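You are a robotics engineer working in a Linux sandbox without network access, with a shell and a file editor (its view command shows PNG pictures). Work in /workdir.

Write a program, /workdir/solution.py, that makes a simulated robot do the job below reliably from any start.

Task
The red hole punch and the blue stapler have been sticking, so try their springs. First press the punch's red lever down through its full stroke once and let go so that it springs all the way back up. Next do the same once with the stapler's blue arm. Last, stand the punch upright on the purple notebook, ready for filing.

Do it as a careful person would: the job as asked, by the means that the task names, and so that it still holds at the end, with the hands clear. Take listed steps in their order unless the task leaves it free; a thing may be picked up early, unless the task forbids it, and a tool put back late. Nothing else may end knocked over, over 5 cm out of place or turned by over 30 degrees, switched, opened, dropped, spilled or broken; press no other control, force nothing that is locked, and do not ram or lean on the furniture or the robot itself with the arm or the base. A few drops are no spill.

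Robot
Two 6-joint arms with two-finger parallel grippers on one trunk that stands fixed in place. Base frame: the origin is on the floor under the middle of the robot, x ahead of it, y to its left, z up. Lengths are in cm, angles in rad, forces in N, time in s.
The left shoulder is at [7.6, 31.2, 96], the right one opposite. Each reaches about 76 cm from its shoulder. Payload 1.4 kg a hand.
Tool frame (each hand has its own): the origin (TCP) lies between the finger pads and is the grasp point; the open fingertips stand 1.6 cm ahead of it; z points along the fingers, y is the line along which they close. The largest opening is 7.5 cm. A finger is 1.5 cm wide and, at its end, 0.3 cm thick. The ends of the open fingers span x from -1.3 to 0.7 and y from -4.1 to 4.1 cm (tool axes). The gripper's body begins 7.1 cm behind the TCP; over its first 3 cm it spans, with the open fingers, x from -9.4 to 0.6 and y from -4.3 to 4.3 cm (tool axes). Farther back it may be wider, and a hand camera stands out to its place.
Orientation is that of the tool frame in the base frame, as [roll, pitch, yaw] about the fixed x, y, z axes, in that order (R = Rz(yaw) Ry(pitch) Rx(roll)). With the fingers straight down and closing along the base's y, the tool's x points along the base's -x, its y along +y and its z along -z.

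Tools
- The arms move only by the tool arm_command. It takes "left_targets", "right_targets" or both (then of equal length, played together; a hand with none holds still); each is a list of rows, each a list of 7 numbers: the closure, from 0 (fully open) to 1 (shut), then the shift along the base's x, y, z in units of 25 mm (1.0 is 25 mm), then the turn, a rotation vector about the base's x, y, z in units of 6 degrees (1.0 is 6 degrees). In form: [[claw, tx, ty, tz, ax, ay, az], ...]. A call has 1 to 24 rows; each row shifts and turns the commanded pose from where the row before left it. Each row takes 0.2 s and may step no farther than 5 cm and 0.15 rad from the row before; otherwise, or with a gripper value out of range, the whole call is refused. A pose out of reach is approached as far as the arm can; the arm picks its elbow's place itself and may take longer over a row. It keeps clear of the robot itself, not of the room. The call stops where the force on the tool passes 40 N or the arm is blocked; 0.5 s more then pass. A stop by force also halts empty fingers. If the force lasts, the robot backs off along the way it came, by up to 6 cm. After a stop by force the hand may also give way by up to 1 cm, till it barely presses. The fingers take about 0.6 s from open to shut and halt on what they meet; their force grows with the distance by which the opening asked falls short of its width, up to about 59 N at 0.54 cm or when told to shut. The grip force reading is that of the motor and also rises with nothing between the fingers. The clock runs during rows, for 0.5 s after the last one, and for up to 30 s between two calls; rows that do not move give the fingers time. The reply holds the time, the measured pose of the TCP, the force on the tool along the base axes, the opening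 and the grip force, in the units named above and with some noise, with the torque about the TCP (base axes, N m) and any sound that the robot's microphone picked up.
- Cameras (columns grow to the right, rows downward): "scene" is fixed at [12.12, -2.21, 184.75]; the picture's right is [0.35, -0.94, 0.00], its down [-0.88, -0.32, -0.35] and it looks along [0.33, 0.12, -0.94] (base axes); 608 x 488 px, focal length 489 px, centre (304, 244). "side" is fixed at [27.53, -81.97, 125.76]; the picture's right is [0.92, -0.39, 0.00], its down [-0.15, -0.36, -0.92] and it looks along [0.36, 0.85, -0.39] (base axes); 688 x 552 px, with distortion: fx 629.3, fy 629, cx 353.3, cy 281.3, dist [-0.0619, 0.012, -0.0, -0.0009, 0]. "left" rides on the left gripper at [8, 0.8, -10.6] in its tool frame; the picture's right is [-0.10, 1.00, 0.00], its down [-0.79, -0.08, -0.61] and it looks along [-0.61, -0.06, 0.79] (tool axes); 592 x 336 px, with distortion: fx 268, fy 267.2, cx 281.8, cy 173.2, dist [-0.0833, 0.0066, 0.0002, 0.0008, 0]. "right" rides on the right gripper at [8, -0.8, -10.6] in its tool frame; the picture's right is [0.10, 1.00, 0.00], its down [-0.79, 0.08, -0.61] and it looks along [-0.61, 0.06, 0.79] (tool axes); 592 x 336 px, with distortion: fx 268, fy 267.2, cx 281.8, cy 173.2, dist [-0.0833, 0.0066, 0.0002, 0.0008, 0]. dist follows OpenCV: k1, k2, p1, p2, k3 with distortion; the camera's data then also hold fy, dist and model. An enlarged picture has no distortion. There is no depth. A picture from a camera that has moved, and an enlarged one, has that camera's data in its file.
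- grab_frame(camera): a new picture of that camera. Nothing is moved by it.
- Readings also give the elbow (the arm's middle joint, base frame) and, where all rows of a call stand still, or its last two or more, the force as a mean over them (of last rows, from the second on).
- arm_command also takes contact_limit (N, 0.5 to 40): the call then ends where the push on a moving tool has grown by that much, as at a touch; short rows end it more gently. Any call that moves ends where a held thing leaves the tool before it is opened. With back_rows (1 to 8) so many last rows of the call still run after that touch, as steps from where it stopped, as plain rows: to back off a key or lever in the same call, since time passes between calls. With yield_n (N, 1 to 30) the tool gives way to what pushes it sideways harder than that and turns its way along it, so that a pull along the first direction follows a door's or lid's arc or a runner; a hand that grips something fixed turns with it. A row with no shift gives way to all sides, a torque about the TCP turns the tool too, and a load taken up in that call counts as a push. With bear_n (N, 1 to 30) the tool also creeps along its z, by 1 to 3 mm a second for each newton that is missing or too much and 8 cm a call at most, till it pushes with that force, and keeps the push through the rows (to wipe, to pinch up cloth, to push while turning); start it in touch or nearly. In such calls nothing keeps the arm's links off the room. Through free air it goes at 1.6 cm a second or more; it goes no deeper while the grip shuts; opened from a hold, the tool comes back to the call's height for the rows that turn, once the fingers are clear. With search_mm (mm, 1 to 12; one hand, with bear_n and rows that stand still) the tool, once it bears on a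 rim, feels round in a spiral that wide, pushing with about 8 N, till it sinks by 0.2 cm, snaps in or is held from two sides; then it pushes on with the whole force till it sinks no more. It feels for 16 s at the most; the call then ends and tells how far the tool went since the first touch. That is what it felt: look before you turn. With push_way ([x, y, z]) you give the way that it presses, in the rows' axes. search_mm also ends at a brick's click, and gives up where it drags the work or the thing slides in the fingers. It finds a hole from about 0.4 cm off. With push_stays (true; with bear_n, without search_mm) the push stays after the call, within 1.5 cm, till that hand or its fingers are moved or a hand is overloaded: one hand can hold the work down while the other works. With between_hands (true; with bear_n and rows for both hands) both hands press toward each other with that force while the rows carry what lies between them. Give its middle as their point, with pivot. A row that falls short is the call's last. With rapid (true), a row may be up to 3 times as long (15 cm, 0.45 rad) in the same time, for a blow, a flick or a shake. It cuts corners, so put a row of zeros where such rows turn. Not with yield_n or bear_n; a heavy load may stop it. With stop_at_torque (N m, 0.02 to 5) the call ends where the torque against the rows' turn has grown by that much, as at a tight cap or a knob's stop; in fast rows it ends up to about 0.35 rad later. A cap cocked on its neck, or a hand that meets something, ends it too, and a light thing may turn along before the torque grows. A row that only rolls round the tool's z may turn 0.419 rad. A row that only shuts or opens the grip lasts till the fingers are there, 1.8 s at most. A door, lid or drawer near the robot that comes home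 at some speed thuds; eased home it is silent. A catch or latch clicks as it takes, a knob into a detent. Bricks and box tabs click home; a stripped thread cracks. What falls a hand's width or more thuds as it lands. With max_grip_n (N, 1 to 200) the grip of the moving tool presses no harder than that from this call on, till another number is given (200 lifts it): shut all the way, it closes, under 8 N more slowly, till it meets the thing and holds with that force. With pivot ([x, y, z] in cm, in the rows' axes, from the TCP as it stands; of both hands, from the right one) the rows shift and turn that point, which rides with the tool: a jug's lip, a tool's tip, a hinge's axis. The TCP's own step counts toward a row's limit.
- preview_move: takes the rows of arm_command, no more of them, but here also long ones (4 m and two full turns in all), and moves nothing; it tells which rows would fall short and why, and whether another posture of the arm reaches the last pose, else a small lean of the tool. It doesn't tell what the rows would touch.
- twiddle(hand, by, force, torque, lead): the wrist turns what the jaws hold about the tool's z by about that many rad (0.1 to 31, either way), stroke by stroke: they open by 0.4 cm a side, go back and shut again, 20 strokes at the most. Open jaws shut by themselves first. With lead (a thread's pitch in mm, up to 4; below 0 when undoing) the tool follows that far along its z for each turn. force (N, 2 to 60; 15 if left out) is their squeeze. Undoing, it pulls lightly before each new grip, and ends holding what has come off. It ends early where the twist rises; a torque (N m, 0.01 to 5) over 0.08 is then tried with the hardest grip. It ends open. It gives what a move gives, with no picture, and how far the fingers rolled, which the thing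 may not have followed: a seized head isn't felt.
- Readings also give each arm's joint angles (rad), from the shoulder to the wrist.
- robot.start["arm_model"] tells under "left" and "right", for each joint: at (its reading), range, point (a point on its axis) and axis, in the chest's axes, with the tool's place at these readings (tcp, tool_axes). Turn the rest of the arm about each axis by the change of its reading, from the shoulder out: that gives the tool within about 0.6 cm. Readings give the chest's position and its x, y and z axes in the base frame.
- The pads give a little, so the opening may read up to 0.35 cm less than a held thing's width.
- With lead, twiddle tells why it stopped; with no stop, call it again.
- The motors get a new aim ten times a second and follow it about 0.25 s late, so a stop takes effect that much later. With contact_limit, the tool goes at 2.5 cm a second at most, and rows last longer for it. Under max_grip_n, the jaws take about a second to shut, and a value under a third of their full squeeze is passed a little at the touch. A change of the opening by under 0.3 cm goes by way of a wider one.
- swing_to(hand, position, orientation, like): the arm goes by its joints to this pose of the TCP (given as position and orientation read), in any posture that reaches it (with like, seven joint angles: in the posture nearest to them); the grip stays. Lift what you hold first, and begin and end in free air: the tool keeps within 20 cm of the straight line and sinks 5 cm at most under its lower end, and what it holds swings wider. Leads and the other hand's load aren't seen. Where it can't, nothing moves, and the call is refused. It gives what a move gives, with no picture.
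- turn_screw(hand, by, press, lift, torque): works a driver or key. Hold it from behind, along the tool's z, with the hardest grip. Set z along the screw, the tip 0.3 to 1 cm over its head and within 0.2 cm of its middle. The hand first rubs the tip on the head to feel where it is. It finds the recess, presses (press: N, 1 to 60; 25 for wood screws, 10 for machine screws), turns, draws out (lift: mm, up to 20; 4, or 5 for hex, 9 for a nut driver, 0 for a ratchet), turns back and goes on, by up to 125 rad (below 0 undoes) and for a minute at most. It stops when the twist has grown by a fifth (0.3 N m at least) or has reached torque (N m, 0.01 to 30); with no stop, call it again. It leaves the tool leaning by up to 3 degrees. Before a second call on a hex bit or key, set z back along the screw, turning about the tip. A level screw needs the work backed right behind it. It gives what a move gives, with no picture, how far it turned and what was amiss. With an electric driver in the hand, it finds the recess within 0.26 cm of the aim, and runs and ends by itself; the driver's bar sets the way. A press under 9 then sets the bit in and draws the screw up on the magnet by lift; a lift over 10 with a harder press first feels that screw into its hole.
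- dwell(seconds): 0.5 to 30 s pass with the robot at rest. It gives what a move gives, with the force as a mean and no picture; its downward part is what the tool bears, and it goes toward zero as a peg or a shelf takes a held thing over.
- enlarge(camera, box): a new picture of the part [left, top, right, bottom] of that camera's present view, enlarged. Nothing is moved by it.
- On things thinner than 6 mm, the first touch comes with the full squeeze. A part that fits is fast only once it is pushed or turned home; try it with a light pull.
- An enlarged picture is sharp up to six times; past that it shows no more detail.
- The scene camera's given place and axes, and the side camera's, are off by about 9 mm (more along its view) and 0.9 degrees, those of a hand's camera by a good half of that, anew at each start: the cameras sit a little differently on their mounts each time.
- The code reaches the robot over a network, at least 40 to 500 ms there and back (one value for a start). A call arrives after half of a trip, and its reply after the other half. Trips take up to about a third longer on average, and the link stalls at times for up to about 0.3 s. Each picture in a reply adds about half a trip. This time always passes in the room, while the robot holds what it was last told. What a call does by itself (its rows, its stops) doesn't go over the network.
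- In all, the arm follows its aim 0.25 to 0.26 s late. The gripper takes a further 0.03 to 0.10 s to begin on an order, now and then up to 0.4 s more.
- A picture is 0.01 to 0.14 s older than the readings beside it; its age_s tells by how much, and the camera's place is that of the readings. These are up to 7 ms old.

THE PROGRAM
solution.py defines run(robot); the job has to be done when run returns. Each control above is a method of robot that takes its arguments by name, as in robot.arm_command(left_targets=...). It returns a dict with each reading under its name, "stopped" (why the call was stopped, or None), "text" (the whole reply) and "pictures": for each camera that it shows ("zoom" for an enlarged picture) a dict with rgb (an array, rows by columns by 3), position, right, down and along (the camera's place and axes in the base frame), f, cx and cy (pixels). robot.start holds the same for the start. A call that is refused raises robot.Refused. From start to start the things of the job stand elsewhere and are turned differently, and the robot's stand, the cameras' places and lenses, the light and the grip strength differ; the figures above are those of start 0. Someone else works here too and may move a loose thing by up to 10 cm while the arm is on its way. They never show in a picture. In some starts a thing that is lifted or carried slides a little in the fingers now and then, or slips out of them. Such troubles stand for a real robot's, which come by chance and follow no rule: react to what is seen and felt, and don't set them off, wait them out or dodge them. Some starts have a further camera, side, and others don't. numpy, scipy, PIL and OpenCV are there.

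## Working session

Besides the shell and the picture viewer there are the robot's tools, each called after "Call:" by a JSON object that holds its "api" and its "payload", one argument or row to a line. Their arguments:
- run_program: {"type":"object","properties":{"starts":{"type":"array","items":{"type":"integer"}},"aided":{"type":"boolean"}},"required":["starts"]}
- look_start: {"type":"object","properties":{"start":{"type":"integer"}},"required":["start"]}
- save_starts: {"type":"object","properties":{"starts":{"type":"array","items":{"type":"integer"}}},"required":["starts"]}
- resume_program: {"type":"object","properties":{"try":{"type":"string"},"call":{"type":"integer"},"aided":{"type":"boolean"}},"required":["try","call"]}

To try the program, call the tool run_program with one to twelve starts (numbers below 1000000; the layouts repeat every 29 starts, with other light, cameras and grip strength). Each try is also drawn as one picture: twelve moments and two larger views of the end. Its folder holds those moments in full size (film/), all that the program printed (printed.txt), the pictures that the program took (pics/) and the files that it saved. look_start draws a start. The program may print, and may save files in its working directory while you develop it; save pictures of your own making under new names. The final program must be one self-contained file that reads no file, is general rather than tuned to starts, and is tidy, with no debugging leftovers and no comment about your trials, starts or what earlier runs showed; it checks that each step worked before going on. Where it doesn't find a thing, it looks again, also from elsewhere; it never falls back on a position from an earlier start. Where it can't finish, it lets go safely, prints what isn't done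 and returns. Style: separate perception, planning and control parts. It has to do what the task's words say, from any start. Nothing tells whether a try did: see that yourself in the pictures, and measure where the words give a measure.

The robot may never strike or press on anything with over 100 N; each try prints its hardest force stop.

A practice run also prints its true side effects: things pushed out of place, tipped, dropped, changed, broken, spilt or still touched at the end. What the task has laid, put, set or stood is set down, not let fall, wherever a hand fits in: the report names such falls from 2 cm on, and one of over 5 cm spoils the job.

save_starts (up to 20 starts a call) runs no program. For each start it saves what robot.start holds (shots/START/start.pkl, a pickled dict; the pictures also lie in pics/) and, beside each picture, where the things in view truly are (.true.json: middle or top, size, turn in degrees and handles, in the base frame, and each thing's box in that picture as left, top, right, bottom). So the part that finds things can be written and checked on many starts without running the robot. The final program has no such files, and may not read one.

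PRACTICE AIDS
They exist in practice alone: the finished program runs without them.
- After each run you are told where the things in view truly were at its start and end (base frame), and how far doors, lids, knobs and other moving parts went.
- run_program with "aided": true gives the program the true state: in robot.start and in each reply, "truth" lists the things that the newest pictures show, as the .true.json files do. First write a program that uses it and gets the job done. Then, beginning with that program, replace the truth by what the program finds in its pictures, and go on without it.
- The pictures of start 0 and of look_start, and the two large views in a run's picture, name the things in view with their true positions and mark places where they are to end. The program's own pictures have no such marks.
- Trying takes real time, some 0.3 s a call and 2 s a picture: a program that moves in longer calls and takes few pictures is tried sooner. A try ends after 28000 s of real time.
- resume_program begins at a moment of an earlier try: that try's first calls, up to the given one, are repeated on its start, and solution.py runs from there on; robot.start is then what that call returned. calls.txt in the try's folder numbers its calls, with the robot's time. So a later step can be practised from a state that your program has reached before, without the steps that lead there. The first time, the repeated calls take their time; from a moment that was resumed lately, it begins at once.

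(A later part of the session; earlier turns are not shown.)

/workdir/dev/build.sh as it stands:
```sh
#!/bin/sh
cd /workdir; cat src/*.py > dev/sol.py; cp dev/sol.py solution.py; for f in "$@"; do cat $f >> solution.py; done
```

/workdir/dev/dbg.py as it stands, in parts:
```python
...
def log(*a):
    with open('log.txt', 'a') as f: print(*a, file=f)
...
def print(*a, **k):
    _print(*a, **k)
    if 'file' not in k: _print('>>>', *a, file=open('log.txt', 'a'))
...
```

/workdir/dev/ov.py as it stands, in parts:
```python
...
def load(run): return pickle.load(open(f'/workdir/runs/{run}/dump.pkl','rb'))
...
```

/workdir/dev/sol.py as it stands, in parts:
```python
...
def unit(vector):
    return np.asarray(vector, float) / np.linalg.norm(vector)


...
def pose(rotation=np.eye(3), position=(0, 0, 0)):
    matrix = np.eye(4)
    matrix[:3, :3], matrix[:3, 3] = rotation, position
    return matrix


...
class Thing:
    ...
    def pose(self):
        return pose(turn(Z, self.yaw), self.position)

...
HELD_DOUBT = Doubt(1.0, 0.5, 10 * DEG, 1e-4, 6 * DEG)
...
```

```bash
cd /workdir && cat src/d_control.py src/e_task.py
```

```text
# ============================================================================ control

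ROW_SHIFT, ROW_TURN, MOST_ROWS = 2.5, 6 * DEG, 24
SAFE_HEIGHT = TOP_HEIGHT + 18
HELD_WIDTHS = (0.3, 1.6)
BLOCKED_FORCE = 28.0
FULL_SQUEEZE, WEDGE_SQUEEZE = 200, 15


def after_rows(start, rows):
    """Where these rows of arm_command lead from a pose."""
    rotation = start[:3, :3]
    for row in rows:
        rotation = turn_by(row[4:] * ROW_TURN) @ rotation
    return pose(rotation, start[:3, 3] + rows[:, 1:4].sum(0) * ROW_SHIFT)


class Rig:
    """The robot and its newest readings."""

    def __init__(self, robot):
        self.robot, self.readings = robot, dict(robot.start)

    def call(self, control, **arguments):
        try:
            reply = getattr(self.robot, control)(**arguments)
        except self.robot.Refused as refusal:
            raise Setback(f"{control} was refused: {refusal}") from None
        self.readings.update(reply)
        for side in SIDES:
            if f"{side}_mean force" in reply:
                self.readings[f"{side}_wrist_force"] = reply[f"{side}_mean force"]
        return reply

    def picture(self, camera):
        return self.call("grab_frame", camera=camera)["pictures"][camera]

    def enlarged(self, camera, view, point, radius):
        """A closer picture of what lies round a point of this view."""
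        size = np.array(view.hidden.shape[::-1])
        half = radius * view.pixels_per_cm(point)
        middle = np.clip(view.project(point), half, size - half)
        box = np.r_[middle - half, middle + half].round().astype(int).tolist()
        return self.call("enlarge", camera=camera, box=box)["pictures"]["zoom"]


class Arm:
    """One arm with its gripper and camera. Its joints are soft, so moves go by the readings."""

    def __init__(self, rig, side):
        self.rig, self.side = rig, side
        self.kinematics = Kinematics(rig.readings, side)
        self.command = self.pose
        self.closure = 0.0
        self.skew = np.zeros(3)
        self.mount = np.zeros(3)
        self.open_views = [View(rig.readings["pictures"][side], self.pose, FULL_OPENING)]
        self.parked = False

    def reading(self, name):
        return np.array(self.rig.readings[f"{self.side}_{name}"])

    @property
    def pose(self):
        return pose(Rotation.from_euler("xyz", self.reading("orientation")).as_matrix(), self.reading("position"))

    @property
    def tip(self):
        return apply(self.pose, FINGERTIP)

    @property
    def opening(self):
        return float(self.reading("gripper_width"))

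    @property
    def force(self):
        return self.reading("wrist_force")

    @property
    def holds(self):
        return self.closure == 1 and HELD_WIDTHS[0] < self.opening < HELD_WIDTHS[1]

    def look(self):
        """A view from the hand's camera; open fingers in it also tell how the camera is mounted."""
        picture = self.rig.picture(self.side)
        if self.opening > FULL_OPENING - 0.1:
            self.open_views.append(View(picture, self.pose, FULL_OPENING))
            mount = mount_shift(self.open_views)
            self.mount = self.mount if mount is None else mount
        return View(picture, self.pose, self.opening, self.mount)

    def rows(self, shift, rotation=np.zeros(3), pace=3.0):
        count = int(np.ceil(max(np.linalg.norm(shift) / pace, np.linalg.norm(rotation) / 0.14, 1)))
        return [[self.closure, *(shift / count / ROW_SHIFT), *(rotation / count / ROW_TURN)]] * count

    def play(self, rows, **options):
        """Play the rows, and tell whether all were played: an arm that stalls under little force leaves the rest.

        A stall resets the command to where the hand then is, and a load drags the hand on down from there.
        """
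        self.parked = False
        for targets in np.split(np.array(rows, float), range(len(rows) - MOST_ROWS, 0, -MOST_ROWS)[::-1]):
            expected = after_rows(self.pose, targets)
            stopped = self.rig.call("arm_command", **{f"{self.side}_targets": targets.tolist()}, **options)["stopped"]
            self.command = self.pose if stopped else after_rows(self.command, targets)
            if stopped and "blocked" in stopped and np.linalg.norm(self.force) < BLOCKED_FORCE:
                self.command = expected if self.holds else self.pose
                return False
            if stopped:
                raise Setback(f"the {self.side} arm stopped: {stopped}")
        return True

    def trace(self, stations, pace):
        return self.play([row for leg in zip(stations, stations[1:]) for row in self.rows(*gap(*leg), pace)])

    def steer(self, commands, pace=3.0):
        """Lead the command itself through these poses, whatever the readings are."""
        return self.trace([self.command, *commands], pace)

    def nudge(self, shift, pace=3.0):
        """Shift the command, and rest long enough for a steady force reading."""
        self.play(self.rows(np.asarray(shift, float), pace=pace) + self.rows(np.zeros(3)) * 2)

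    def corrected(self, goal):
        """The reading at which the hand truly has this pose."""
        return pose(turn_by(-self.skew) @ goal[:3, :3], goal[:3, 3])

    def follow(self, goals, pace=3.0):
        """Lead the hand from where it is through these poses."""
        return self.trace([self.pose, *map(self.corrected, goals)], pace)

    def move(self, goal, within=0.35, pace=3.0):
        """Go straight to a pose, and make up for what friction and sag leave over, as far as a load allows."""
        for _ in range(6):
            if not self.follow([goal], pace) and self.holds:
                return
            shift, rotation = gap(self.pose, self.corrected(goal))
            if np.linalg.norm(shift) < within and np.linalg.norm(rotation) < within / 8:
                return
            if np.linalg.norm(self.force) > BLOCKED_FORCE:
                break
        if np.linalg.norm(shift) > within + 1.0:
            raise Setback(f"the {self.side} hand did not get where it was sent")

    def swing(self, goal):
        """Go by the joints to a pose in free air."""
        self.parked, self.skew = False, np.zeros(3)
        angles = self.kinematics.solve(goal[None])[0][0]
        stopped = self.rig.call("swing_to", hand=self.side, position=goal[:3, 3].tolist(),
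                                orientation=Rotation.from_matrix(goal[:3, :3]).as_euler("xyz").tolist(),
                                like=np.insert(angles, 2, 0).tolist())["stopped"]
        self.command = self.pose if stopped else goal
        if stopped:
            raise Setback(f"the {self.side} arm stopped: {stopped}")

    def set_opening(self, opening, stages=1, squeeze=FULL_SQUEEZE):
        rows = []
        for self.closure in np.linspace(self.closure, 1 - opening / FULL_OPENING, stages + 1)[1:]:
            rows += self.rows(np.zeros(3))
        self.play(rows + self.rows(np.zeros(3)) * 2, max_grip_n=squeeze)

    def rise(self, height):
        """Go straight up to at least this height, however hard the hand was pressing."""
        for _ in range(4):
            missing = height - self.pose[2, 3]
            if missing > 0:
                self.nudge((missing + 1.5 + max(self.pose[2, 3] - self.command[2, 3], 0)) * Z)

    def park(self, back=0.0):
        """Take the hand out of the way, and out of the scene camera's view of the top."""
        if not self.parked or back:
            self.rise(SAFE_HEIGHT - 3)
            place = np.array([22 - back, np.sign(self.kinematics.points[0, 1]) * (52 + back), TOP_HEIGHT + 20])
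            self.swing(pose(pointing(self.kinematics.bearing(place), 75 * DEG), place))
            if self.closure:
                self.set_opening(FULL_OPENING)
            self.parked = True

    def touch(self, point):
        """Creep down till the fingertips are about to meet this point, keeping right above it."""
        for _ in range(14):
            miss = point - self.tip
            if miss[2] > -0.9:
                return
            aiming = np.linalg.norm(miss[:2]) > 0.2 - 0.2 * miss[2]
            self.nudge([*np.clip(0.7 * miss[:2], -0.8, 0.8), -0.2 if aiming else -0.8])
            if self.force[2] > 7:
                break
        raise Setback(f"the {self.side} hand met something on its way down")

    def bear_down(self, least, most):
        """Push down harder and harder till the fingertips stand still under the full force, yielding at each step."""
        rotation, force = self.pose[:3, :3], least
        for _ in range(30):
            before = self.tip
            if not self.steer([self.kinematics.pushing(pose(rotation, before - rotation @ FINGERTIP), force)]):
                raise Setback(f"the {self.side} arm stalled in its push")
            yield
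            sunk = before[2] - self.tip[2]
            if force >= most and sunk < 0.12:
                return
            force = min(force + (2.5 if sunk < 0.3 else 1.0), most)

    def lower(self):
        """Lower what the hand holds till something takes its weight, and ease the arm."""
        sinking, stalls = False, 0
        for _ in range(35):
            before = self.pose[2, 3]
            self.nudge(-0.8 * Z)
            stalls = stalls + 1 if before - self.pose[2, 3] < 0.3 else 0
            sinking |= before - self.pose[2, 3] > 0.55
            if stalls > 1 and sinking or stalls and self.command[2, 3] < self.pose[2, 3] - 0.5:
                break
        self.steer([shifted(self.pose, -0.3 * Z)], pace=1.0)

    def let_go(self, opening):
        """Open slowly, keep the fingers level with what they held, and draw them back off it."""
        rest, self.skew = shifted(self.pose, -0.3 * Z), np.zeros(3)
        self.set_opening(opening, stages=5)
        with suppress(Setback):
            self.move(rest, within=0.45, pace=1.0)
        back = -rest[:3, 2]
        back[2] = max(back[2], 0.25)
        self.follow([shifted(rest, 4.5 * back), shifted(rest, STANDOFF * back + 2 * Z)], pace=1.5)


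# ============================================================================ the job

ATTEMPTS = 6


class Job:
    """The steps of the job, each with its looks before and its checks after."""

    def __init__(self, robot):
        self.rig = Rig(robot)
        self.arms = {side: Arm(self.rig, side) for side in SIDES}
        self.fixed_cameras = [name for name in ("scene", "side") if name in robot.start["pictures"]]
        self.grasps = lever_grasps()
        self.offsets = []
        self.scene = None
        self.setbacks = 0
        self.dice = np.random.default_rng(0)

    # ---------------------------------------------------------------- looking

    def park(self, back=0.0):
        for arm in self.arms.values():
            arm.park(back)

    def viewpoints(self):
        """Views of the top, as (fixed camera or None, view), from one place after another."""
        for back in (0.0, 8.0):
            self.park(back)
            for camera in self.fixed_cameras:
                yield camera, View(self.rig.picture(camera))
        for arm in self.arms.values():
            arm.swing(pose(pointing(0, 65 * DEG), (36, 0.6 * arm.kinematics.points[0, 1], TOP_HEIGHT + 22)))
            view = arm.look()
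            arm.park()
            yield None, view

    def survey(self, focus):
        """Find the three things afresh, the one in focus from an enlarged picture."""
        found, overview = {}, None
        for camera, view in self.viewpoints():
            overview = view if camera == "scene" else overview
            for shape in (shape for shape in THINGS if shape not in found):
                clear = view.without(found[PUNCH]) if shape is NOTEBOOK and PUNCH in found else view
                rough = spot(clear, shape)
                if rough is None:
                    continue
                if camera and shape is focus:
                    clear = View(self.rig.enlarged(camera, view, rough.position + 3 * Z, 14))
                thing = locate(clear, rough)
                if thing.match > GOOD_MATCH:
                    found[shape] = thing
            if len(found) == len(THINGS):
                self.scene = Scene(overview, list(found.values()))
                self.scene.offset = np.median(self.offsets, 0) if self.offsets else np.zeros(3)
                return self.scene
        raise GiveUp("cannot find the " + " or the ".join(shape.name for shape in THINGS if shape not in found))

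    def sight(self, arm, thing, doubt=CLOSE_DOUBT):
        """The thing as the hand's camera shows it; a setback if it is not about where expected."""
        found = Outline(arm.look(), thing.shape, thing.position).fit(replace(thing, skew=arm.skew), doubt)
        if found.match < FAIR_MATCH:
            raise Setback(f"the {thing.shape.name} is not to be seen where it was")
        if (np.linalg.norm(found.position - thing.position) > 1.5 + doubt.place
                or abs(wrap(found.yaw - thing.yaw)) > 15 * DEG):
            raise Setback(f"the {thing.shape.name} has been moved")
        arm.skew = found.skew
        return found

    def first_sight(self, arm, shape):
        """The first close look at a thing, which also tells how far off the scene camera is."""
        found = self.sight(arm, self.scene[shape], FIRST_DOUBT)
        self.offsets.append((found.position - self.scene.things[shape].position) * (1, 1, 0))
        return found

    def plan(self, choose, failure):
        """What the planner chooses; the more setbacks a step has met, the more its choice varies."""
        kinematics = {side: arm.kinematics for side, arm in self.arms.items()}
        whim = partial(self.dice.uniform, 0, 1.5 * max(self.setbacks - 1, 0))
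        chosen = choose(Planner(kinematics, self.grasps, self.scene, whim))
        if chosen is None:
            raise Setback(failure)
        return chosen

    # ---------------------------------------------------------------- pressing

    def lever_share(self, arm, thing):
        """How much of its stroke the lever is seen to be down."""
        outline, stroke = Outline(arm.look(), thing.shape, thing.position), thing.shape.stroke
        fits = [outline.fit(replace(thing, angle=angle, skew=arm.skew), CLOSE_DOUBT._replace(lever=stroke / 3))
                for angle in (0, stroke)]
        return min(fits, key=lambda fit: fit.cost).angle / stroke

    def stroke(self, arm, thing):
        """Push the lever to its stop. A push that may have got there is never given a second time."""
        shape, arrived = thing.shape, False
        bottom = apply(thing.pose @ shape.swing(shape.stroke), shape.button)
        try:
            for least, most in ((4, shape.press_force), (shape.press_force, shape.press_force + 6)):
                for _ in arm.bear_down(least, most):
                    off = arm.tip - bottom
                    if off[2] < -1.3 or np.linalg.norm(off[:2]) > 2.2:
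                        raise Setback(f"the fingers came off the {shape.name}")
                    arrived |= off[2] < 0.4 and arm.force[2] > 0.6 * shape.press_force
                if self.lever_share(arm, thing) > 0.75:
                    return
            raise Setback(f"the {shape.name} did not give way")
        except Setback:
            if not arrived:
                raise

    def press(self, shape):
        """Press a lever through its stroke once, and let go."""
        thing = self.survey(shape)[shape]
        side, rotation = self.plan(lambda planner: planner.press(shape), f"cannot reach the {shape.name}")
        arm = self.arms[side]
        arm.swing(lookout(thing, rotation))
        thing = self.first_sight(arm, shape)
        arm.set_opening(0)
        ready = pose(rotation, apply(thing.pose, shape.button) + 3.5 * Z - rotation @ FINGERTIP)
        arm.move(ready, within=1.2)
        thing = self.sight(arm, thing)
        try:
            arm.touch(apply(thing.pose, shape.button))
            if np.linalg.norm((apply(self.sight(arm, thing).pose, shape.button) - arm.tip)[:2]) > 1.3:
                raise Setback(f"the fingers are not on the right spot of the {shape.name}")
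            self.stroke(arm, thing)
        finally:
            with suppress(Setback):
                arm.steer([arm.corrected(shifted(ready, 1.5 * Z))], pace=2.0)
        with suppress(Setback):
            arm.move(lookout(thing, rotation), within=2.0)
            arm.set_opening(FULL_OPENING)
        if all(self.lever_share(arm, thing) > 0.5 for _ in range(3)):
            raise GiveUp(f"the {shape.name} does not spring back")

    # ---------------------------------------------------------------- moving the punch

    def approach(self, arm, grasp):
        """Bring the open fingers to just before the lever's edge, by sight."""
        arm.swing(self.scene[PUNCH].pose @ grasp.hover)
        punch = self.first_sight(arm, PUNCH)
        arm.set_opening(grasp.opening)
        for distance, within in ((STANDOFF, 0.8), (3.8, 0.4)):
            arm.move(punch.pose @ grasp.backed(distance), within)
            punch = self.sight(arm, punch)
        return punch

    @staticmethod
    def check_hold(arm):
        if not arm.holds:
            raise Setback("the punch is not in the fingers")

    def pick_up(self, arm, grasp, entry, raised):
        """Pinch the lever and raise the punch off the top. A light pinch lets a wedged lever turn flat first."""
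        arm.move(entry, pace=1.2)
        arm.set_opening(0, *((1, WEDGE_SQUEEZE) if grasp.wedged else (3, FULL_SQUEEZE)))
        if arm.opening > HELD_WIDTHS[0]:
            arm.steer([shifted(arm.command, gap(entry, raised)[0] + LOAD_SAG * Z)], pace=1.0 if grasp.wedged else 1.5)
            arm.set_opening(0)
        self.check_hold(arm)

    def travel(self, arm, way):
        """Take the punch along these hand poses without a pause, for it could sag onto something in one."""
        for _ in range(3):
            nearest = np.argmin(np.linalg.norm((way - arm.pose)[:, :2, 3], axis=1))
            if nearest == len(way) - 1 or arm.follow(way[nearest:], pace=3.5):
                break
        self.check_hold(arm)
        if np.linalg.norm((way[-1] - arm.pose)[:2, 3]) > 5:
            raise Setback(f"the {arm.side} hand did not get where it was sent")

    @staticmethod
    def measure_hold(arm, view, grasp):
        """The held punch in the hand's view, and the grasp as it now is."""
        load = find_held(view, arm.pose @ np.linalg.inv(grasp.held))
        if load.match > GOOD_MATCH:
            seen = view.pose @ np.linalg.inv(view.skewed(load.skew)) @ load.pose
            grasp = replace(grasp, held=np.linalg.inv(seen) @ arm.pose)
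        return load, grasp

    def set_down(self, arm, grasp, goal):
        """From above the goal, see how the punch hangs and where the notebook is, and set the punch down."""
        carry_height = arm.pose[2, 3]
        for _ in range(3):
            view = arm.look()
            load, held = self.measure_hold(arm, view, grasp)
            expected = replace(self.scene[NOTEBOOK], skew=arm.skew)
            book = find_near(view.without(load), expected) if expected.covers(goal[:3, 3]) else None
            if book is None:
                break
            shift = book.position - expected.position
            if np.linalg.norm(shift[:2]) < 3.0:
                arm.skew, goal = book.skew, shifted(goal, shift)
                break
            self.scene[NOTEBOOK] = replace(book, position=book.position - shift[2] * Z)
            goal = self.plan(lambda planner: planner.best_place(arm.side, grasp)[1], "cannot reach the notebook")
            above = goal @ grasp.held
            arm.move(shifted(above, (carry_height - above[2, 3]) * Z), within=1.0, pace=2.0)
        arm.move(shifted(goal @ held.held, 5.0 * Z), within=1.0, pace=2.0)
        self.check_hold(arm)
        arm.lower()

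    def carry(self, move):
        """Pinch the lever, lift the punch, take it along its way and set it down."""
        arm, grasp = self.arms[move.side], move.grasp
        punch = self.approach(arm, grasp)
        entry = punch.pose @ grasp.entry
        raised, top = punch.pose @ np.linalg.inv(self.scene[PUNCH].pose) @ move.way[:2]
        way, opening = np.array([top, *move.way[2:]]), grasp.opening
        try:
            self.pick_up(arm, grasp, entry, raised)
            arm.move(top, within=1.0, pace=2.0)
            self.travel(arm, way)
            self.set_down(arm, grasp, move.goal)
            opening = RELEASE_OPENING
        except Setback:
            if arm.holds:
                self.put_back(arm, grasp, way[::-1], raised, entry)
            raise
        finally:
            arm.let_go(opening)

    def put_back(self, arm, grasp, way, raised, entry):
        """Take the held punch back the way it came, and set it down where it stood."""
        with suppress(Setback):
            self.travel(arm, way)
            arm.move(shifted(raised, 3 * Z), within=1.0, pace=2.0)
        arm.lower()
        if grasp.wedged and np.linalg.norm(gap(arm.pose, entry)[0]) < 9:
            arm.set_opening(0, squeeze=WEDGE_SQUEEZE)
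            arm.steer([arm.corrected(entry)], pace=1.0)
            arm.set_opening(grasp.opening, stages=5, squeeze=WEDGE_SQUEEZE)

    def shelved(self):
        """Whether the punch stands on the notebook."""
        scene = self.survey(PUNCH)
        return scene[NOTEBOOK].covers(scene[PUNCH].footprint(-0.6), margin=1.0).all()

    def shelve(self):
        """Bring the punch onto the notebook, in as many moves as its place and facing call for."""
        for _ in range(ATTEMPTS):
            if self.shelved():
                return
            self.carry(self.plan(Planner.transfer, "cannot get at the punch"))
        raise Setback("the punch is not on the notebook yet")

    def persist(self, step, *arguments):
        """Do a step, trying anew after each setback."""
        for self.setbacks in range(ATTEMPTS):
            try:
                return step(*arguments)
            except Setback as setback:
                if self.setbacks == ATTEMPTS - 1:
                    raise GiveUp(str(setback)) from None
                print(f"Trying again: {setback}")


def run(robot):
    job = Job(robot)
    steps = [("press the punch's lever", job.press, PUNCH), ("press the stapler's arm", job.press, STAPLER),
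             ("stand the punch on the notebook", job.shelve)]
    for index, (_, *step) in enumerate(steps):
        try:
            job.persist(*step)
        except GiveUp as reason:
            with suppress(Setback):
                job.park()
            print(f"Not done ({reason}): " + "; ".join(name for name, *_ in steps[index:]))
            return
    print("Done.")
```

```bash
cd /workdir; cat dev/dbg.py dev/res.py dev/x4.py dev/x6.py dev/sub.py
```

```text
# ---- development hooks
import pickle, traceback
np.set_printoptions(precision=2, suppress=True, linewidth=220)
_D = {'n': 0, 'fits': [], 'truth': {}, 'scenes': [], 'start': None}
def log(*a):
    with open('log.txt', 'a') as f: print(*a, file=f)
_print = print
def print(*a, **k):
    _print(*a, **k)
    if 'file' not in k: _print('>>>', *a, file=open('log.txt', 'a'))
def _tr():
    T = _D['truth']; o = []
    if 'hole punch' in T: t = T['hole punch']; o.append(f"P{t['centre']} y{t['yaw']:.0f} t{t['tilt']}")
    if 'hole punch' in T and 'hole punch lever' in T and T['hole punch']['tilt']:
        l = T['hole punch lever']; v = np.array(l['centre']) - T['hole punch']['centre']; a = np.array(l['axis']); f = np.array([-a[1], a[0], 0])
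        o.append(f"(far_down {np.degrees(np.arctan2(v @ f, v[2]) - np.arctan2(-1.03, 3.9)):.0f} side {np.degrees(np.arcsin(a[2])):.0f})")
    for n in ('hole punch lever', 'stapler arm'):
        if n in T: o.append(str(T[n]['now']))
    return ' '.join(o)
_call = Rig.call
def call(self, control, **kw):
    _D['n'] += 1
    r = _call(self, control, **kw)
    _D['truth'].update({t['name']: t for t in r.get('truth', [])})
    if r.get('pictures'): _D['pic'] = list(r['pictures'].values())[0]
    if control in ('arm_command', 'swing_to'):
        sd = kw.get('hand') or ('left' if 'left_targets' in kw else 'right')
        d = np.sum(kw[sd + '_targets'], 0)[1:4] * 2.5 if control == 'arm_command' else 'swing'
        _D.setdefault('moves', []).append((_D['n'], control, sd, kw, {k[len(sd) + 1:]: v for k, v in r.items() if k.startswith(sd)}, r['stopped']))
        log(' ', _D['n'], sd[0], d, '->', np.array(r[sd + '_position']), 'F', np.array(r.get(sd + '_mean force', r[sd + '_wrist_force'])).round(1), 'w', r[sd + '_gripper_width'], f'sl{np.degrees(np.arcsin(-Rotation.from_euler("xyz", r[sd + "_orientation"]).as_matrix()[2, 2])):.0f}', _tr(), (r['stopped'] or '')[28:90])
    return r
Rig.call = call
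_vinit = View.__init__
def vinit(self, picture, tool=None, opening=0.0, shift=(0, 0, 0)):
    _vinit(self, picture, tool, opening, shift); self.args = (picture, tool, opening, np.array(shift))
View.__init__ = vinit
def _true(sh):
    T = _D['truth']
    try:
        if sh is PUNCH: t = T['hole punch']; return np.r_[t['centre'][:2], t['foot_top_z'][0]], t['yaw']
        if sh is STAPLER:
            t = T['stapler arm']; a = np.array(t['axis']); y = np.array([-a[1], a[0], 0]); return np.r_[(np.array(t['pivot']) - 5.9 * y)[:2], 80], np.degrees(np.arctan2(a[1], a[0]))
        t = T['notebook']; return np.r_[t['centre'][:2], 80], t['yaw']
    except KeyError: return None
_fit = Outline.fit
def fit(self, guess, spread):
    f = _fit(self, guess, spread)
    if self.view.tool is not None:
        t = _true(f.shape)
        log('FIT', _D['n'], f.shape.name, f.position, f'yaw {f.yaw/DEG:.1f} ang {f.angle/DEG:.1f} skew', f.skew / DEG, f'm {f.match:.2f} c {f.cost:.0f} mount', self.view.args[3], 'd', f.position - guess.position, *(('ERR', f.position - t[0], round(wrap(f.yaw - t[1] * DEG) / DEG, 1)) if t else ()))
        _D['fits'].append(dict(n=_D['n'], name=f.shape.name, guess=(guess.position, guess.yaw, guess.angle, guess.skew), spread=tuple(spread), found=(f.position, f.yaw, f.angle, f.skew), true=t, truth=dict(_D['truth'])))
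    return f
Outline.fit = fit
_look = Arm.look
def look(self):
    v = _look(self); _D.setdefault('views', {})[_D['n']] = v.args; return v
Arm.look = look
_survey = Job.survey
def survey(self, *a):
    s = _survey(self, *a)
    log('SURVEY', _D['n'], *[f'{sh.name} {s[sh].position} y{s[sh].yaw/DEG:.0f} m{s[sh].match:.2f};' for sh in s.things], 'off', s.offset, 'front', s.front)
    return s
Job.survey = survey
_sinit = Scene.__init__
def sinit(self, view, things):
    _sinit(self, view, things); _D['scenes'].append((view.args[0], [(t.shape.name, t.position, t.yaw) for t in things], dict(_D['truth'])))
Scene.__init__ = sinit
def gname(g):
    a = g.held[:3, 0] * np.sign(g.held[2, 1]); return f"d{np.degrees(np.arctan2(-a[1],-a[0])):.0f}/m{g.steepness/DEG:.0f}/{'u' if g.held[2,1]>0 else 'n'}"
_plan = Job.plan
def plan(self, *a):
    t = _plan(self, *a)
    if isinstance(t, Transfer):
        g = t.goal; log('PLAN', t.side, gname(t.grasp), 'final' if g[2, 3] > 81 else 'aside', g[:3, 3], f'yaw {np.degrees(np.arctan2(g[1,0],g[0,0])):.0f} h {t.way[-1][2,3]-86.7:.1f}')
    elif isinstance(t, np.ndarray): log('PLAN new goal', t[:3, 3])
    else: log('PLAN', t[0], f'slope {np.degrees(np.arcsin(-t[1][2,2])):.0f} y_z {t[1][2,1]:.2f}')
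    return t
Job.plan = plan
_run = run
def run(robot):
    _D['truth'].update({t['name']: t for t in robot.start.get('truth', [])})
    _D['start'] = {k: v for k, v in robot.start.items()}
    try: _run(robot)
    except Exception as e: log(traceback.format_exc()); _print("CRASH", repr(e))
    finally: _D.pop('pic', None); pickle.dump(_D, open('dump.pkl', 'wb'))

# ---- resume harness
import re as _re
def resumed(robot, runname, upto):
    D = pickle.load(open(f'/workdir/runs/{runname}/dump.pkl', 'rb'))
    now = dict(robot.start); merged = {**D['start'], **now, 'pictures': D['start']['pictures']}
    class Proxy:
        start = merged
        def __getattr__(self, k): return getattr(robot, k)
    px = Proxy(); px.start = D['start']; job = Job(px); job.rig.readings.update({k: v for k, v in now.items()})
    _D['n'] = upto; _D['start'] = D['start']; _D['truth'].update({t['name']: t for t in now.get('truth', [])})
    for n, c, sd, kw, r, st in D['moves']:
        if n > upto: break
        arm = job.arms[sd]
        job.rig.readings.update({f'{sd}_{k}': v for k, v in r.items()})
        if c == 'swing_to': arm.command = pose(Rotation.from_euler('xyz', kw['orientation']).as_matrix(), kw['position'])
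        else:
            for row in np.array(kw[sd + '_targets']):
                arm.command = pose(Rotation.from_rotvec(row[4:] * ROW_TURN).as_matrix() @ arm.command[:3, :3], arm.command[:3, 3] + row[1:4] * 2.5); arm.closure = row[0]
        if st: arm.command = arm.pose
    return job
def run(robot):
    try: experiment(robot)
    except Exception as e: log(traceback.format_exc()); _print("CRASH", repr(e))
    finally: _D.pop('pic', None); pickle.dump(_D, open('dump.pkl', 'wb'))
CASE = ('027_start99', 72)
def rel(a):
    T = _D['truth']; t = T['hole punch']; l = T['hole punch lever']; c = np.array(t['centre']); ax = np.array(l['axis']); v = np.array(l['centre']) - c
    v -= ax * (v @ ax); w = np.cross(ax, v); z = unit(3.9 * v + 1.03 * (-w)); y = np.cross(z, ax)
    R = np.column_stack([ax, y, z]); P = pose(R, c - 1.9 * z); H = np.linalg.inv(P) @ a.pose
    log('   REL tcp', H[:3, 3], 'fingers', H[:3, 2], 'normal', H[:3, 1], 'grip', a.reading('finger_force'))
def experiment(robot):
    job = resumed(robot, *CASE[:2]); a = job.arms['left']; rel(a)
    D = pickle.load(open(f'/workdir/runs/{CASE[0]}/dump.pkl', 'rb'))
    rows = np.array([m for m in D['moves'] if m[0] == 73][0][3]['left_targets']); log(rows)
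    try:
        a.look()
        for row in rows: a.play([[1, 0, 0, 0, *row[4:]]]); rel(a); a.look()
        for row in rows: a.play([[1, *row[1:4], 0, 0, 0]]); rel(a)
    except Setback as e: log(e)
CASE = ('027_start94', 13)
def experiment(robot):
    job = resumed(robot, *CASE[:2]); a = job.arms['left']; home = a.pose; back = unit(home[:3, 2] * (-1, -1, 0))
    for shift in (0, 0.8, 1.6):
        if shift:
            a.move(shifted(home, 2 * Z + shift * back), within=.5); a.touch(apply(home, FINGERTIP) + shift * back - 0.6 * Z)
        log('TRY', shift); start = a.tip
        try:
            for _ in a.bear_down(4, 17):
                log('   tip', a.tip - start, 'lag', np.linalg.norm(gap(a.pose, a.command)[0]).round(1), (np.linalg.norm(gap(a.pose, a.command)[1]) / DEG).round(1))
                if np.linalg.norm((a.tip - start)[:2]) > 2: break
        except Setback as e: log(e)
        a.steer([shifted(home, 4 * Z)], pace=2.0)
def sub(p,*pairs):
    p='/workdir/'+p; s=open(p).read()
    for a,b in pairs:
        assert s.count(a)==1,(p,s.count(a),a)
        s=s.replace(a,b)
    open(p,'w').write(s)
def between(p,a,b,new):
    p='/workdir/'+p; s=open(p).read(); i=s.index(a); j=s.index(b,i) if b else len(s)
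    open(p,'w').write(s[:i]+new+s[j:])
```

```bash
cd /workdir && cat dev/t_plan.py dev/t_yaws2.py dev/t_why2.py dev/sum.py dev/lg.sh dev/lib0.py; ls shots
```

```text
import sys,pickle,json,glob,time; sys.path.insert(0,'dev')
from sol import *
np.set_printoptions(precision=1,suppress=True,linewidth=200)
GR=lever_grasps()
def gname(g):
    a=g.held[:3,0]*np.sign(g.held[2,1]); return f"d{np.degrees(np.arctan2(-a[1],-a[0])):.0f}/m{g.steepness/DEG:.0f}/{'u' if g.held[2,1]>0 else 'n'}"
def scene_of(i):
    s=pickle.load(open(f'shots/{i}/start.pkl','rb')); T={a['name']:a for a in json.load(open(f'shots/{i}/pics/000_scene.true.json'))['things']}
    v=View(s['pictures']['scene']); th=[locate(v,spot(v,sh)) for sh in THINGS]; S=Scene(v,th)
    S.offset=np.r_[np.array(T['hole punch']['centre'][:2])-th[0].position[:2],0]
    return {sd:Kinematics(s,sd) for sd in SIDES},S
def chain(K,S):
    out=[]; keep=S.things[PUNCH]
    for k in range(5):
        t=Planner(K,GR,S,lambda:0).transfer()
        if not t: out.append('NONE'); break
        g=t.goal; yaw=np.arctan2(g[1,0],g[0,0]); fin=g[2,3]>81
        rows=sum(int(np.ceil(max(np.linalg.norm(gap(a,b)[0])/4.5,np.linalg.norm(gap(a,b)[1])/0.145))) for a,b in zip(t.way[1:],t.way[2:]))
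        out.append(f"{t.side[0]} {gname(t.grasp)} ->"+('NB' if fin else f"{g[:2,3]}")+f" b{wrap(yaw+np.pi/2)/DEG:.0f} h{t.way[-1][2,3]-86.7:.0f}"+(f' rows{rows}' if rows>20 else ''))
        if fin: break
        S.things[PUNCH]=Thing(PUNCH,g[:3,3]-S.offset,yaw)
    S.things[PUNCH]=keep
    return ' | '.join(out)
if __name__=='__main__':
    print(len(GR),' '.join(gname(g) for g in GR if g.held[0,3]>=0))
    for g in GR: assert np.abs((g.tilt(g.steepness)@g.held)[:3,:3]-g.entry[:3,:3]).max()<1e-6
    for i in (list(map(int,sys.argv[1:])) or range(1,15)):
        K,S=scene_of(i); t0=time.time(); P=Planner(K,GR,S,lambda:0); o=[]
        for sh in (PUNCH,STAPLER):
            r=P.press(sh); o.append(r and f"{r[0][0]}{np.degrees(np.arcsin(-r[1][2,2])):.0f}/{np.degrees(np.arcsin(r[1][2,1])):.0f}")
        t1=time.time(); p=S[PUNCH]
        print(i,*o,p.position[:2],f'b{wrap(p.yaw+np.pi/2)/DEG:.0f}:',chain(K,S),f'{t1-t0:.1f}s {time.time()-t1:.1f}s')
import sys; sys.path.insert(0,'dev')
from t_plan import *
from multiprocessing import Pool
def one(i):
    K,S=scene_of(i); p=S.things[PUNCH]; o=[f'start {i} {S[PUNCH].position} stapler {S[STAPLER].position}']
    for b in (-180,-160,-140,-120,120,140,160):
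        S.things[PUNCH]=replace(p,yaw=(b-90)*DEG); o.append(f'   {b} {chain(K,S)}')
    return '\n'.join(o)
print(' '.join(gname(g) for g in GR if g.held[0,3]>=0))
for s in Pool(2).imap(one,map(int,sys.argv[1:])): print(s,flush=True)
import sys; sys.path.insert(0,'dev')
from t_plan import *
i=int(sys.argv[1]); K,S=scene_of(i)
for b in map(float,sys.argv[2:]):
    S.things[PUNCH]=replace(S.things[PUNCH],yaw=(b-90)*DEG)
    P=Planner(K,GR,S,lambda:0); start=S[PUNCH].pose; o=[]
    print('start',i,'b',b,S[PUNCH].position)
    for sd,g in product(SIDES,GR):
        T=np.array([start@g.entry,start@g.backed(STANDOFF),start@g.hover]); ang,room=K[sd].solve(T); pts=apply(T,hand_points(g.opening))
        cl=P.clearance(pts,(STAPLER,NOTEBOOK)); clc=S.from_clutter(pts).min(-1)
        o.append((min(room.min(),cl.min()),sd,gname(g),room,cl,clc,ang[room.argmin()],P.best_place(sd,g)[0]))
    for r in sorted(o,key=lambda r:-r[0])[:4]: print('  ',*r[1:])
print(K['left'].limits)
"""sum.py RUN... : short account of aided runs"""
import sys,re,pickle,glob
for pat in sys.argv[1:]:
  for d in sorted(glob.glob(f'/workdir/runs/{pat}*'),key=lambda s:int(s.split('start')[1])):
    L=open(d+'/log.txt').read().splitlines(); out=[]; prev=[0,0]; peak=[None,None]; tilt=0; fz=[0,0]
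    for l in L:
        if l.startswith('PLAN'): out.append(re.sub(r'\s+',' ',l[5:]).replace('slope ','s').replace('y_z ',''))
        elif l.startswith('>>>'): out.append(l[:110])
        elif l.startswith('Trace'): out.append('CRASH')
        m=re.match(r'\s+(\d+) [lr] .* F \[\s*(\S+)\s+(\S+)\s+(\S+)\s*\] w .* t(\d+)(?: \(.*?\))? *(\S*) *(\S*)(.*)',l)
        if m:
            try: a=[float(m[6]),float(m[7])]
            except ValueError: a=[0,0]
            for k,full in enumerate((16,9)):
                if a[k]>0.3*full:
                    if peak[k] is None or a[k]>peak[k][0]: peak[k]=(a[k],float(m[4]),m[1])
                    fz[k]=max(fz[k],float(m[4]))
                elif peak[k]: out.append(f"{'PS'[k]}{peak[k][0]}@{peak[k][1]}N/{fz[k]}#{peak[k][2]}"); peak[k]=None; fz[k]=0
            t=int(m[5])
            if t>=12: tilt=max(tilt,t)
            elif tilt: out.append(f'tilt{tilt}#{m[1]}'); tilt=0
            if 'block' in l: out.append(f'BLOCK#{m[1]}')
    print(d.split('/')[-1],' | '.join(out))
#!/bin/sh
# lg.sh RUN FROM TO : log lines between two call numbers
awk -v a=$2 -v b=$3 '{n=($1 ~ /^[0-9]+$/)?$1:(($1=="FIT"||$1=="SURVEY")?$2:n); if(n>=a && n<=b) print}' /workdir/runs/$1/log.txt | sed -E 's/ +/ /g; s/\[ /[/g; s/ \]/]/g; s/mount \[[^]]*\] //; s/-0\.0 -0\.0//' | cut -c1-${4:-170}
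import numpy as np, cv2, pickle
from scipy.spatial.transform import Rotation as Rot
def rot(axis,a): return Rot.from_rotvec(np.asarray(axis,float)*a).as_matrix()
def unit(v): v=np.asarray(v,float); return v/np.linalg.norm(v)
def pose(R,p):
    T=np.eye(4); T[:3,:3]=R; T[:3,3]=p; return T
def apply(T,P): return np.asarray(P,float)@T[:3,:3].T+T[:3,3]
def angle_about(n,a,b): return np.arctan2(n@np.cross(a,b),a@b-(a@n)*(b@n))
class Kin:
    J=[0,1,3,4,5,6]
    def __init__(s,start,side):
        m=start['arm_model'][side]; c=np.array(start['chest position'])
        s.at=np.array(m['at'])[s.J]; s.range=np.array(m['range'])[s.J]
        s.p=np.array(m['point'])[s.J]+c; s.a=np.array([unit(m['axis'][j]) for j in s.J])
        s.T0=pose(Rot.from_matrix(np.array(m['tool_axes']).T).as_matrix(),np.array(m['tcp'])+c)
        s.W=s.p[5]+s.a[5]*((s.p[4]-s.p[5])@s.a[5])
    def fk(s,q):
        T=np.eye(4); pts=[]
        for a,p,d in zip(s.a,s.p,q-s.at):
            pts.append(apply(T,p)); R=rot(a,d); T=T@pose(R,p-R@p)
        return T@s.T0,np.array(pts)
    def ik(s,T):
        a,p=s.a,s.p; D=T@np.linalg.inv(s.T0); W=apply(D,s.W); n=a[1]
        d0=angle_about(a[0],s.W-p[0],W-p[0]); R1=rot(a[0],d0)
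        M=R1.T@D[:3,:3]; v=M@a[5]; sg=np.sign(n@np.cross(a[4],a[5]))
        d4=sg*(np.arcsin(np.clip(n@v,-1,1))-np.arcsin(n@a[5])); R4=rot(a[4],d4)
        phi=angle_about(n,R4@a[5],v); Rp=rot(n,phi)
        d5=angle_about(a[5],a[4],(Rp@R4).T@M@a[4])
        P=R1.T@(W-p[0])+p[0]-Rp@(s.W-p[3])-p[1]
        u,f=p[2]-p[1],p[3]-p[2]; lu,lf,L=map(np.linalg.norm,(u,f,P))
        c=(L*L-lu*lu-lf*lf)/(2*lu*lf)
        if abs(c)>1: return None
        b0=angle_about(n,u,f); d2=np.sign(b0)*np.arccos(c)-b0
        d1=angle_about(n,u+rot(n,d2)@f,P)
        q=s.at+[d0,d1,d2,phi-d1-d2,d4,d5]; mid=s.range.mean(1)
        return (q-mid+np.pi)%(2*np.pi)-np.pi+mid
    def margin(s,q): return -9 if q is None else min((q-s.range[:,0]).min(),(s.range[:,1]-q).min())
class Arm:
    def __init__(s,robot,side):
        s.robot=robot; s.side=side; s.r=robot.start; s.kin=Kin(robot.start,side) if 'arm_model' in robot.start else None; s.claw=1-s.r[side+'_gripper_width']/7.5
        s.claw=float(np.clip(s.claw,0,1))
    def get(s,k): return np.array(s.r[s.side+'_'+k])
    @property
    def T(s): return pose(Rot.from_euler('xyz',s.get('orientation')).as_matrix(),s.get('position'))
    def rows(s,rows,**kw):
        s.r=s.robot.arm_command(**{s.side+'_targets':[[float(x) for x in r] for r in rows]},**kw); return s.r
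    def shift(s,dp,dr=(0,0,0),step=2.0,n=None,hold=0,**kw):
        dp=np.array(dp,float); dr=np.array(dr,float)
        n=n or int(max(1,np.ceil(np.linalg.norm(dp)/step),np.ceil(np.linalg.norm(dr)/.12)))
        rows=[[s.claw,*(dp/n/2.5),*(dr/n/np.radians(6))]]*n+[[s.claw,0,0,0,0,0,0]]*hold
        for i in range(0,len(rows),24):
            s.rows(rows[i:i+24],**kw)
            if s.r['stopped']: break
        return s.r
    def err(s,T): return T[:3,3]-s.T[:3,3],Rot.from_matrix(T[:3,:3]@s.T[:3,:3].T).as_rotvec()
    def goto(s,T,it=1,**kw):
        for i in range(it): s.shift(*s.err(T),**kw)
        return s.r
    def swing(s,T):
        q=s.kin.ik(T); like=np.insert(q,2,0).tolist()
        s.r=s.robot.swing_to(hand=s.side,position=T[:3,3].tolist(),orientation=Rot.from_matrix(T[:3,:3]).as_euler('xyz').tolist(),like=like); return s.r
    def grip(s,c,n=3,**kw):
        s.claw=c; return s.rows([[c,0,0,0,0,0,0]]*n,**kw)
    def show(s,tag=''):
        print(tag,'t',s.r['clock'],'p',s.get('position'),'F',s.get('wrist_force'),'M',s.get('torque'),'w',s.get('gripper_width'),s.get('finger_force'),s.r['stopped'] or '')
def truth(r): return {t['name']:t for t in r.get('truth',[])}
def punch_pose(t): return pose(rot([0,0,1],np.radians(t['yaw'])),[*t['centre'][:2],t['foot_top_z'][0]])
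def tool_R(az,slope,roll=0):
    z=np.array([np.cos(az)*np.cos(slope),np.sin(az)*np.cos(slope),-np.sin(slope)]); y=np.array([-np.sin(az),np.cos(az),0])
    return rot(z,roll)@np.c_[np.cross(y,z),y,z]
def zoom(robot,cam,c,half):
    p=robot.start['pictures'][cam]; d=np.array(c)-p['position']; z=d@p['along']
    u=p['cx']+p['f']*(d@p['right'])/z; v=p['cy']+p['f']*(d@p['down'])/z; h=p['f']*half/z
    H,W=p['rgb'].shape[:2]
    return robot.enlarge(camera=cam,box=[max(0,int(u-h)),max(0,int(v-h*.8)),min(W,int(u+h)),min(H,int(v+h*.8))])
np.set_printoptions(precision=2,suppress=True,linewidth=200)
def log(*a):
    with open('log.txt','a') as f: print(*a,file=f)
def show(s,tag='',names=()):
    tt=truth(s.r); ex=[]
    for n in names:
        t=tt.get(n,{}); ex.append(t.get('now') if 'now' in t else (t.get('centre'),t.get('yaw'),t.get('tilt')))
    log(tag,'p',s.get('position'),'F',np.array(s.r.get(s.side+'_mean force',s.r[s.side+'_wrist_force'])).round(1),'w',s.get('gripper_width'),s.r['stopped'] or '',*ex)
0
1
10
11
12
13
14
2
3
4
5
6
7
8
9
```

View /workdir/start0/pics/000_scene.png

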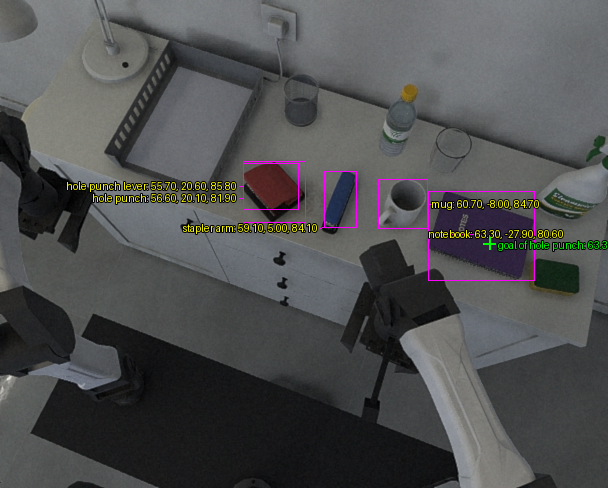

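```bash
cd /workdir && sh dev/build.sh dev/dbg.py && cat > dev/t_depth.py <<'E'
"""in-hand pose (true punch frame) at the look above the goal, per grasp"""
import sys,glob,pickle,re; sys.path.insert(0,'dev')
from sol import *
np.set_printoptions(precision=1,suppress=True,linewidth=200)
def true_pose(T):
    t=T['hole punch']; l=T['hole punch lever']; c=np.array(t['centre']); ax=np.array(l['axis']); v=np.array(l['centre'])-c
    v-=ax*(v@ax); w=np.cross(ax,v); z=unit(3.9*v+1.03*(-w)); y=np.cross(z,ax)
    return pose(np.column_stack([ax,y,z]),c-1.9*z)
for pat in sys.argv[1:]:
  for d in sorted(glob.glob(f'runs/{pat}*'),key=lambda s:int(s.split('start')[1])):
    D=pickle.load(open(d+'/dump.pkl','rb')); L=open(d+'/log.txt').read().splitlines(); plans=[]; n=0
    for l in L:
        m=re.match(r'(?:\s+|FIT |SURVEY )(\d+) ',l)
        if m: n=int(m[1])
        if l.startswith('PLAN') and '/m' in l: plans.append((n,' '.join(l.split()[1:4])))
    for f in D['fits']:
        if f['name']=='hole punch' and abs(f['spread'][4]-HELD_DOUBT.skew)<1e-6 and 'hole punch' in f['truth']:
            pic,tool,op,_=D['views'][f['n']]; H=np.linalg.inv(true_pose(f['truth']))@tool
            p=[p for k,p in plans if k<f['n']][-1]; z=H[:3,2]; o=H[:3,3]
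            back=min([(o[1]+4.8)/z[1]] if z[1]>0.05 else [9],default=9); side=(5.33-abs(o[0]))/abs(z[0]) if abs(z[0])>.05 else 9
            print(d[5:],p,'tcp',o,f'head {np.degrees(np.arctan2(-z[0],z[1])):.0f} depth {min(back,side):.1f} w {op:.2f}')
E
python3 dev/t_depth.py 025 027 022 023; python3 dev/sum.py 027_start99 023_start10
```

```text
025_start33 right d-44/m10/n final tcp [-2.4 -2.5  6. ] head -44 depth 3.3 w 0.90
025_start34 left d59/m10/n final tcp [ 3.9 -3.2  7.7] head 59 depth 1.7 w 0.90
025_start35 right d-29/m10/n final tcp [-2.1 -2.7  6.5] head -28 depth 2.5 w 0.92
025_start37 left d-15/m0/u final tcp [-1.1 -3.2  7.4] head -12 depth 1.7 w 0.92
025_start38 left d-15/m0/u final tcp [-1.7 -4.2  8. ] head -13 depth 0.6 w 0.93
025_start40 left d0/m0/n final tcp [-0.8 -3.1  7.3] head 3 depth 1.8 w 0.94
025_start42 right d0/m0/n final tcp [ 0.  -3.9  7.2] head -0 depth 0.9 w 0.91
025_start43 left d-44/m10/u final tcp [-2.6 -2.6  7.2] head -45 depth 3.1 w 0.91
027_start87 right d44/m0/n final tcp [ 3.9 -2.8  7.2] head 54 depth 1.7 w 0.90
027_start88 left d-90/m45/u final tcp [-5.7 -3.6  7.4] head -94 depth -0.4 w 0.89
027_start90 left d44/m10/n final tcp [ 3.6 -4.   9.1] head 48 depth 1.2 w 0.91
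027_start91 right d-44/m10/n final tcp [-2.8 -2.2  5.9] head -45 depth 3.7 w 0.90
027_start92 left d59/m10/n final tcp [ 3.8 -3.5  7.7] head 60 depth 1.8 w 0.90
027_start95 right d0/m0/n final tcp [ 0.1 -4.5  7.1] head -4 depth 0.3 w 0.93
027_start97 left d-90/m35/u final tcp [-4.  -3.   7.4] head -85 depth 1.3 w 0.90
027_start100 right d0/m0/n final tcp [-0.3 -4.   7.2] head -3 depth 0.8 w 0.93
027_start101 left d-44/m0/u final tcp [-2.7 -2.7  7.2] head -44 depth 3.0 w 0.90
022_start0 right d44/m0/n final tcp [ 3.3 -3.3  7.2] head 50 depth 2.4 w 0.90
022_start1 left d-90/m35/n final tcp [-5.1 -2.8  8.3] head -80 depth 0.2 w 0.90
022_start3 left d29/m0/n final tcp [ 2.6 -3.4  9.3] head 30 depth 1.6 w 0.94
022_start7 left d15/m10/u aside tcp [ 1.1 -4.3  7.4] head 19 depth 0.6 w 0.92
022_start7 right d29/m0/n final tcp [ 2.5 -3.4  7. ] head 33 depth 1.7 w 0.94
022_start10 left d-90/m35/u final tcp [-3.8 -3.1  7.6] head -86 depth 1.5 w 0.91
022_start10 right d-44/m0/n final tcp [-3.7 -3.6  6.8] head -47 depth 1.9 w 0.90
022_start12 left d90/m35/n final tcp [ 4.6 -3.1  8.4] head 84 depth 0.7 w 0.92
023_start2 left d105/m55/n final tcp [ 3.6 -4.   6.6] head 87 depth 1.7 w 0.90
023_start10 left d-90/m55/u final tcp [-4.5 -3.1  7.5] head -83 depth 0.8 w 0.90
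027_start99 left s75 0.00 | P16.0@15.2N/17.6#22 | left s65 0.00 | S9.0@4.9N/11.6#46 | left d75/m35/n final [ 58.87 -21.52 81.28] yaw 160 h 16.2 | >>> Trying again: the left arm stopped: stopped in row 6 (left hand): the held thing left the tool; the comman | >>> Not done (cannot find the hole punch): stand the punch on the notebook
023_start10 push left [-4. -7. 1.] [-8.05 0.78 1. ] [ 0.71 -0.05 -0.71] | >>> Trying again: the hole punch is not to be seen where it was | P5.9@7.9N/7.9#15 | push left [-4. -7. 1.] [-8.05 0.78 1. ] [ 0.71 -0.04 -0.71] | >>> Trying again: the left hand did not get where it was sent | left d-90/m35/u final [ 59.97 -23.42 81.28] yaw -40 h 16.2 | tilt37#49 | >>> Trying again: the left arm stopped: stopped in row 1 (left hand): the held thing left the tool; the comman | push left [-7.5 3.5 1. ] [-0.08 8.18 1. ] [ 0.57 -0.01 -0.82] | left d-90/m55/u final [ 59.96 -23.48 81.28] yaw -40 h 16.2 | tilt55#92 | >>> Done.
```

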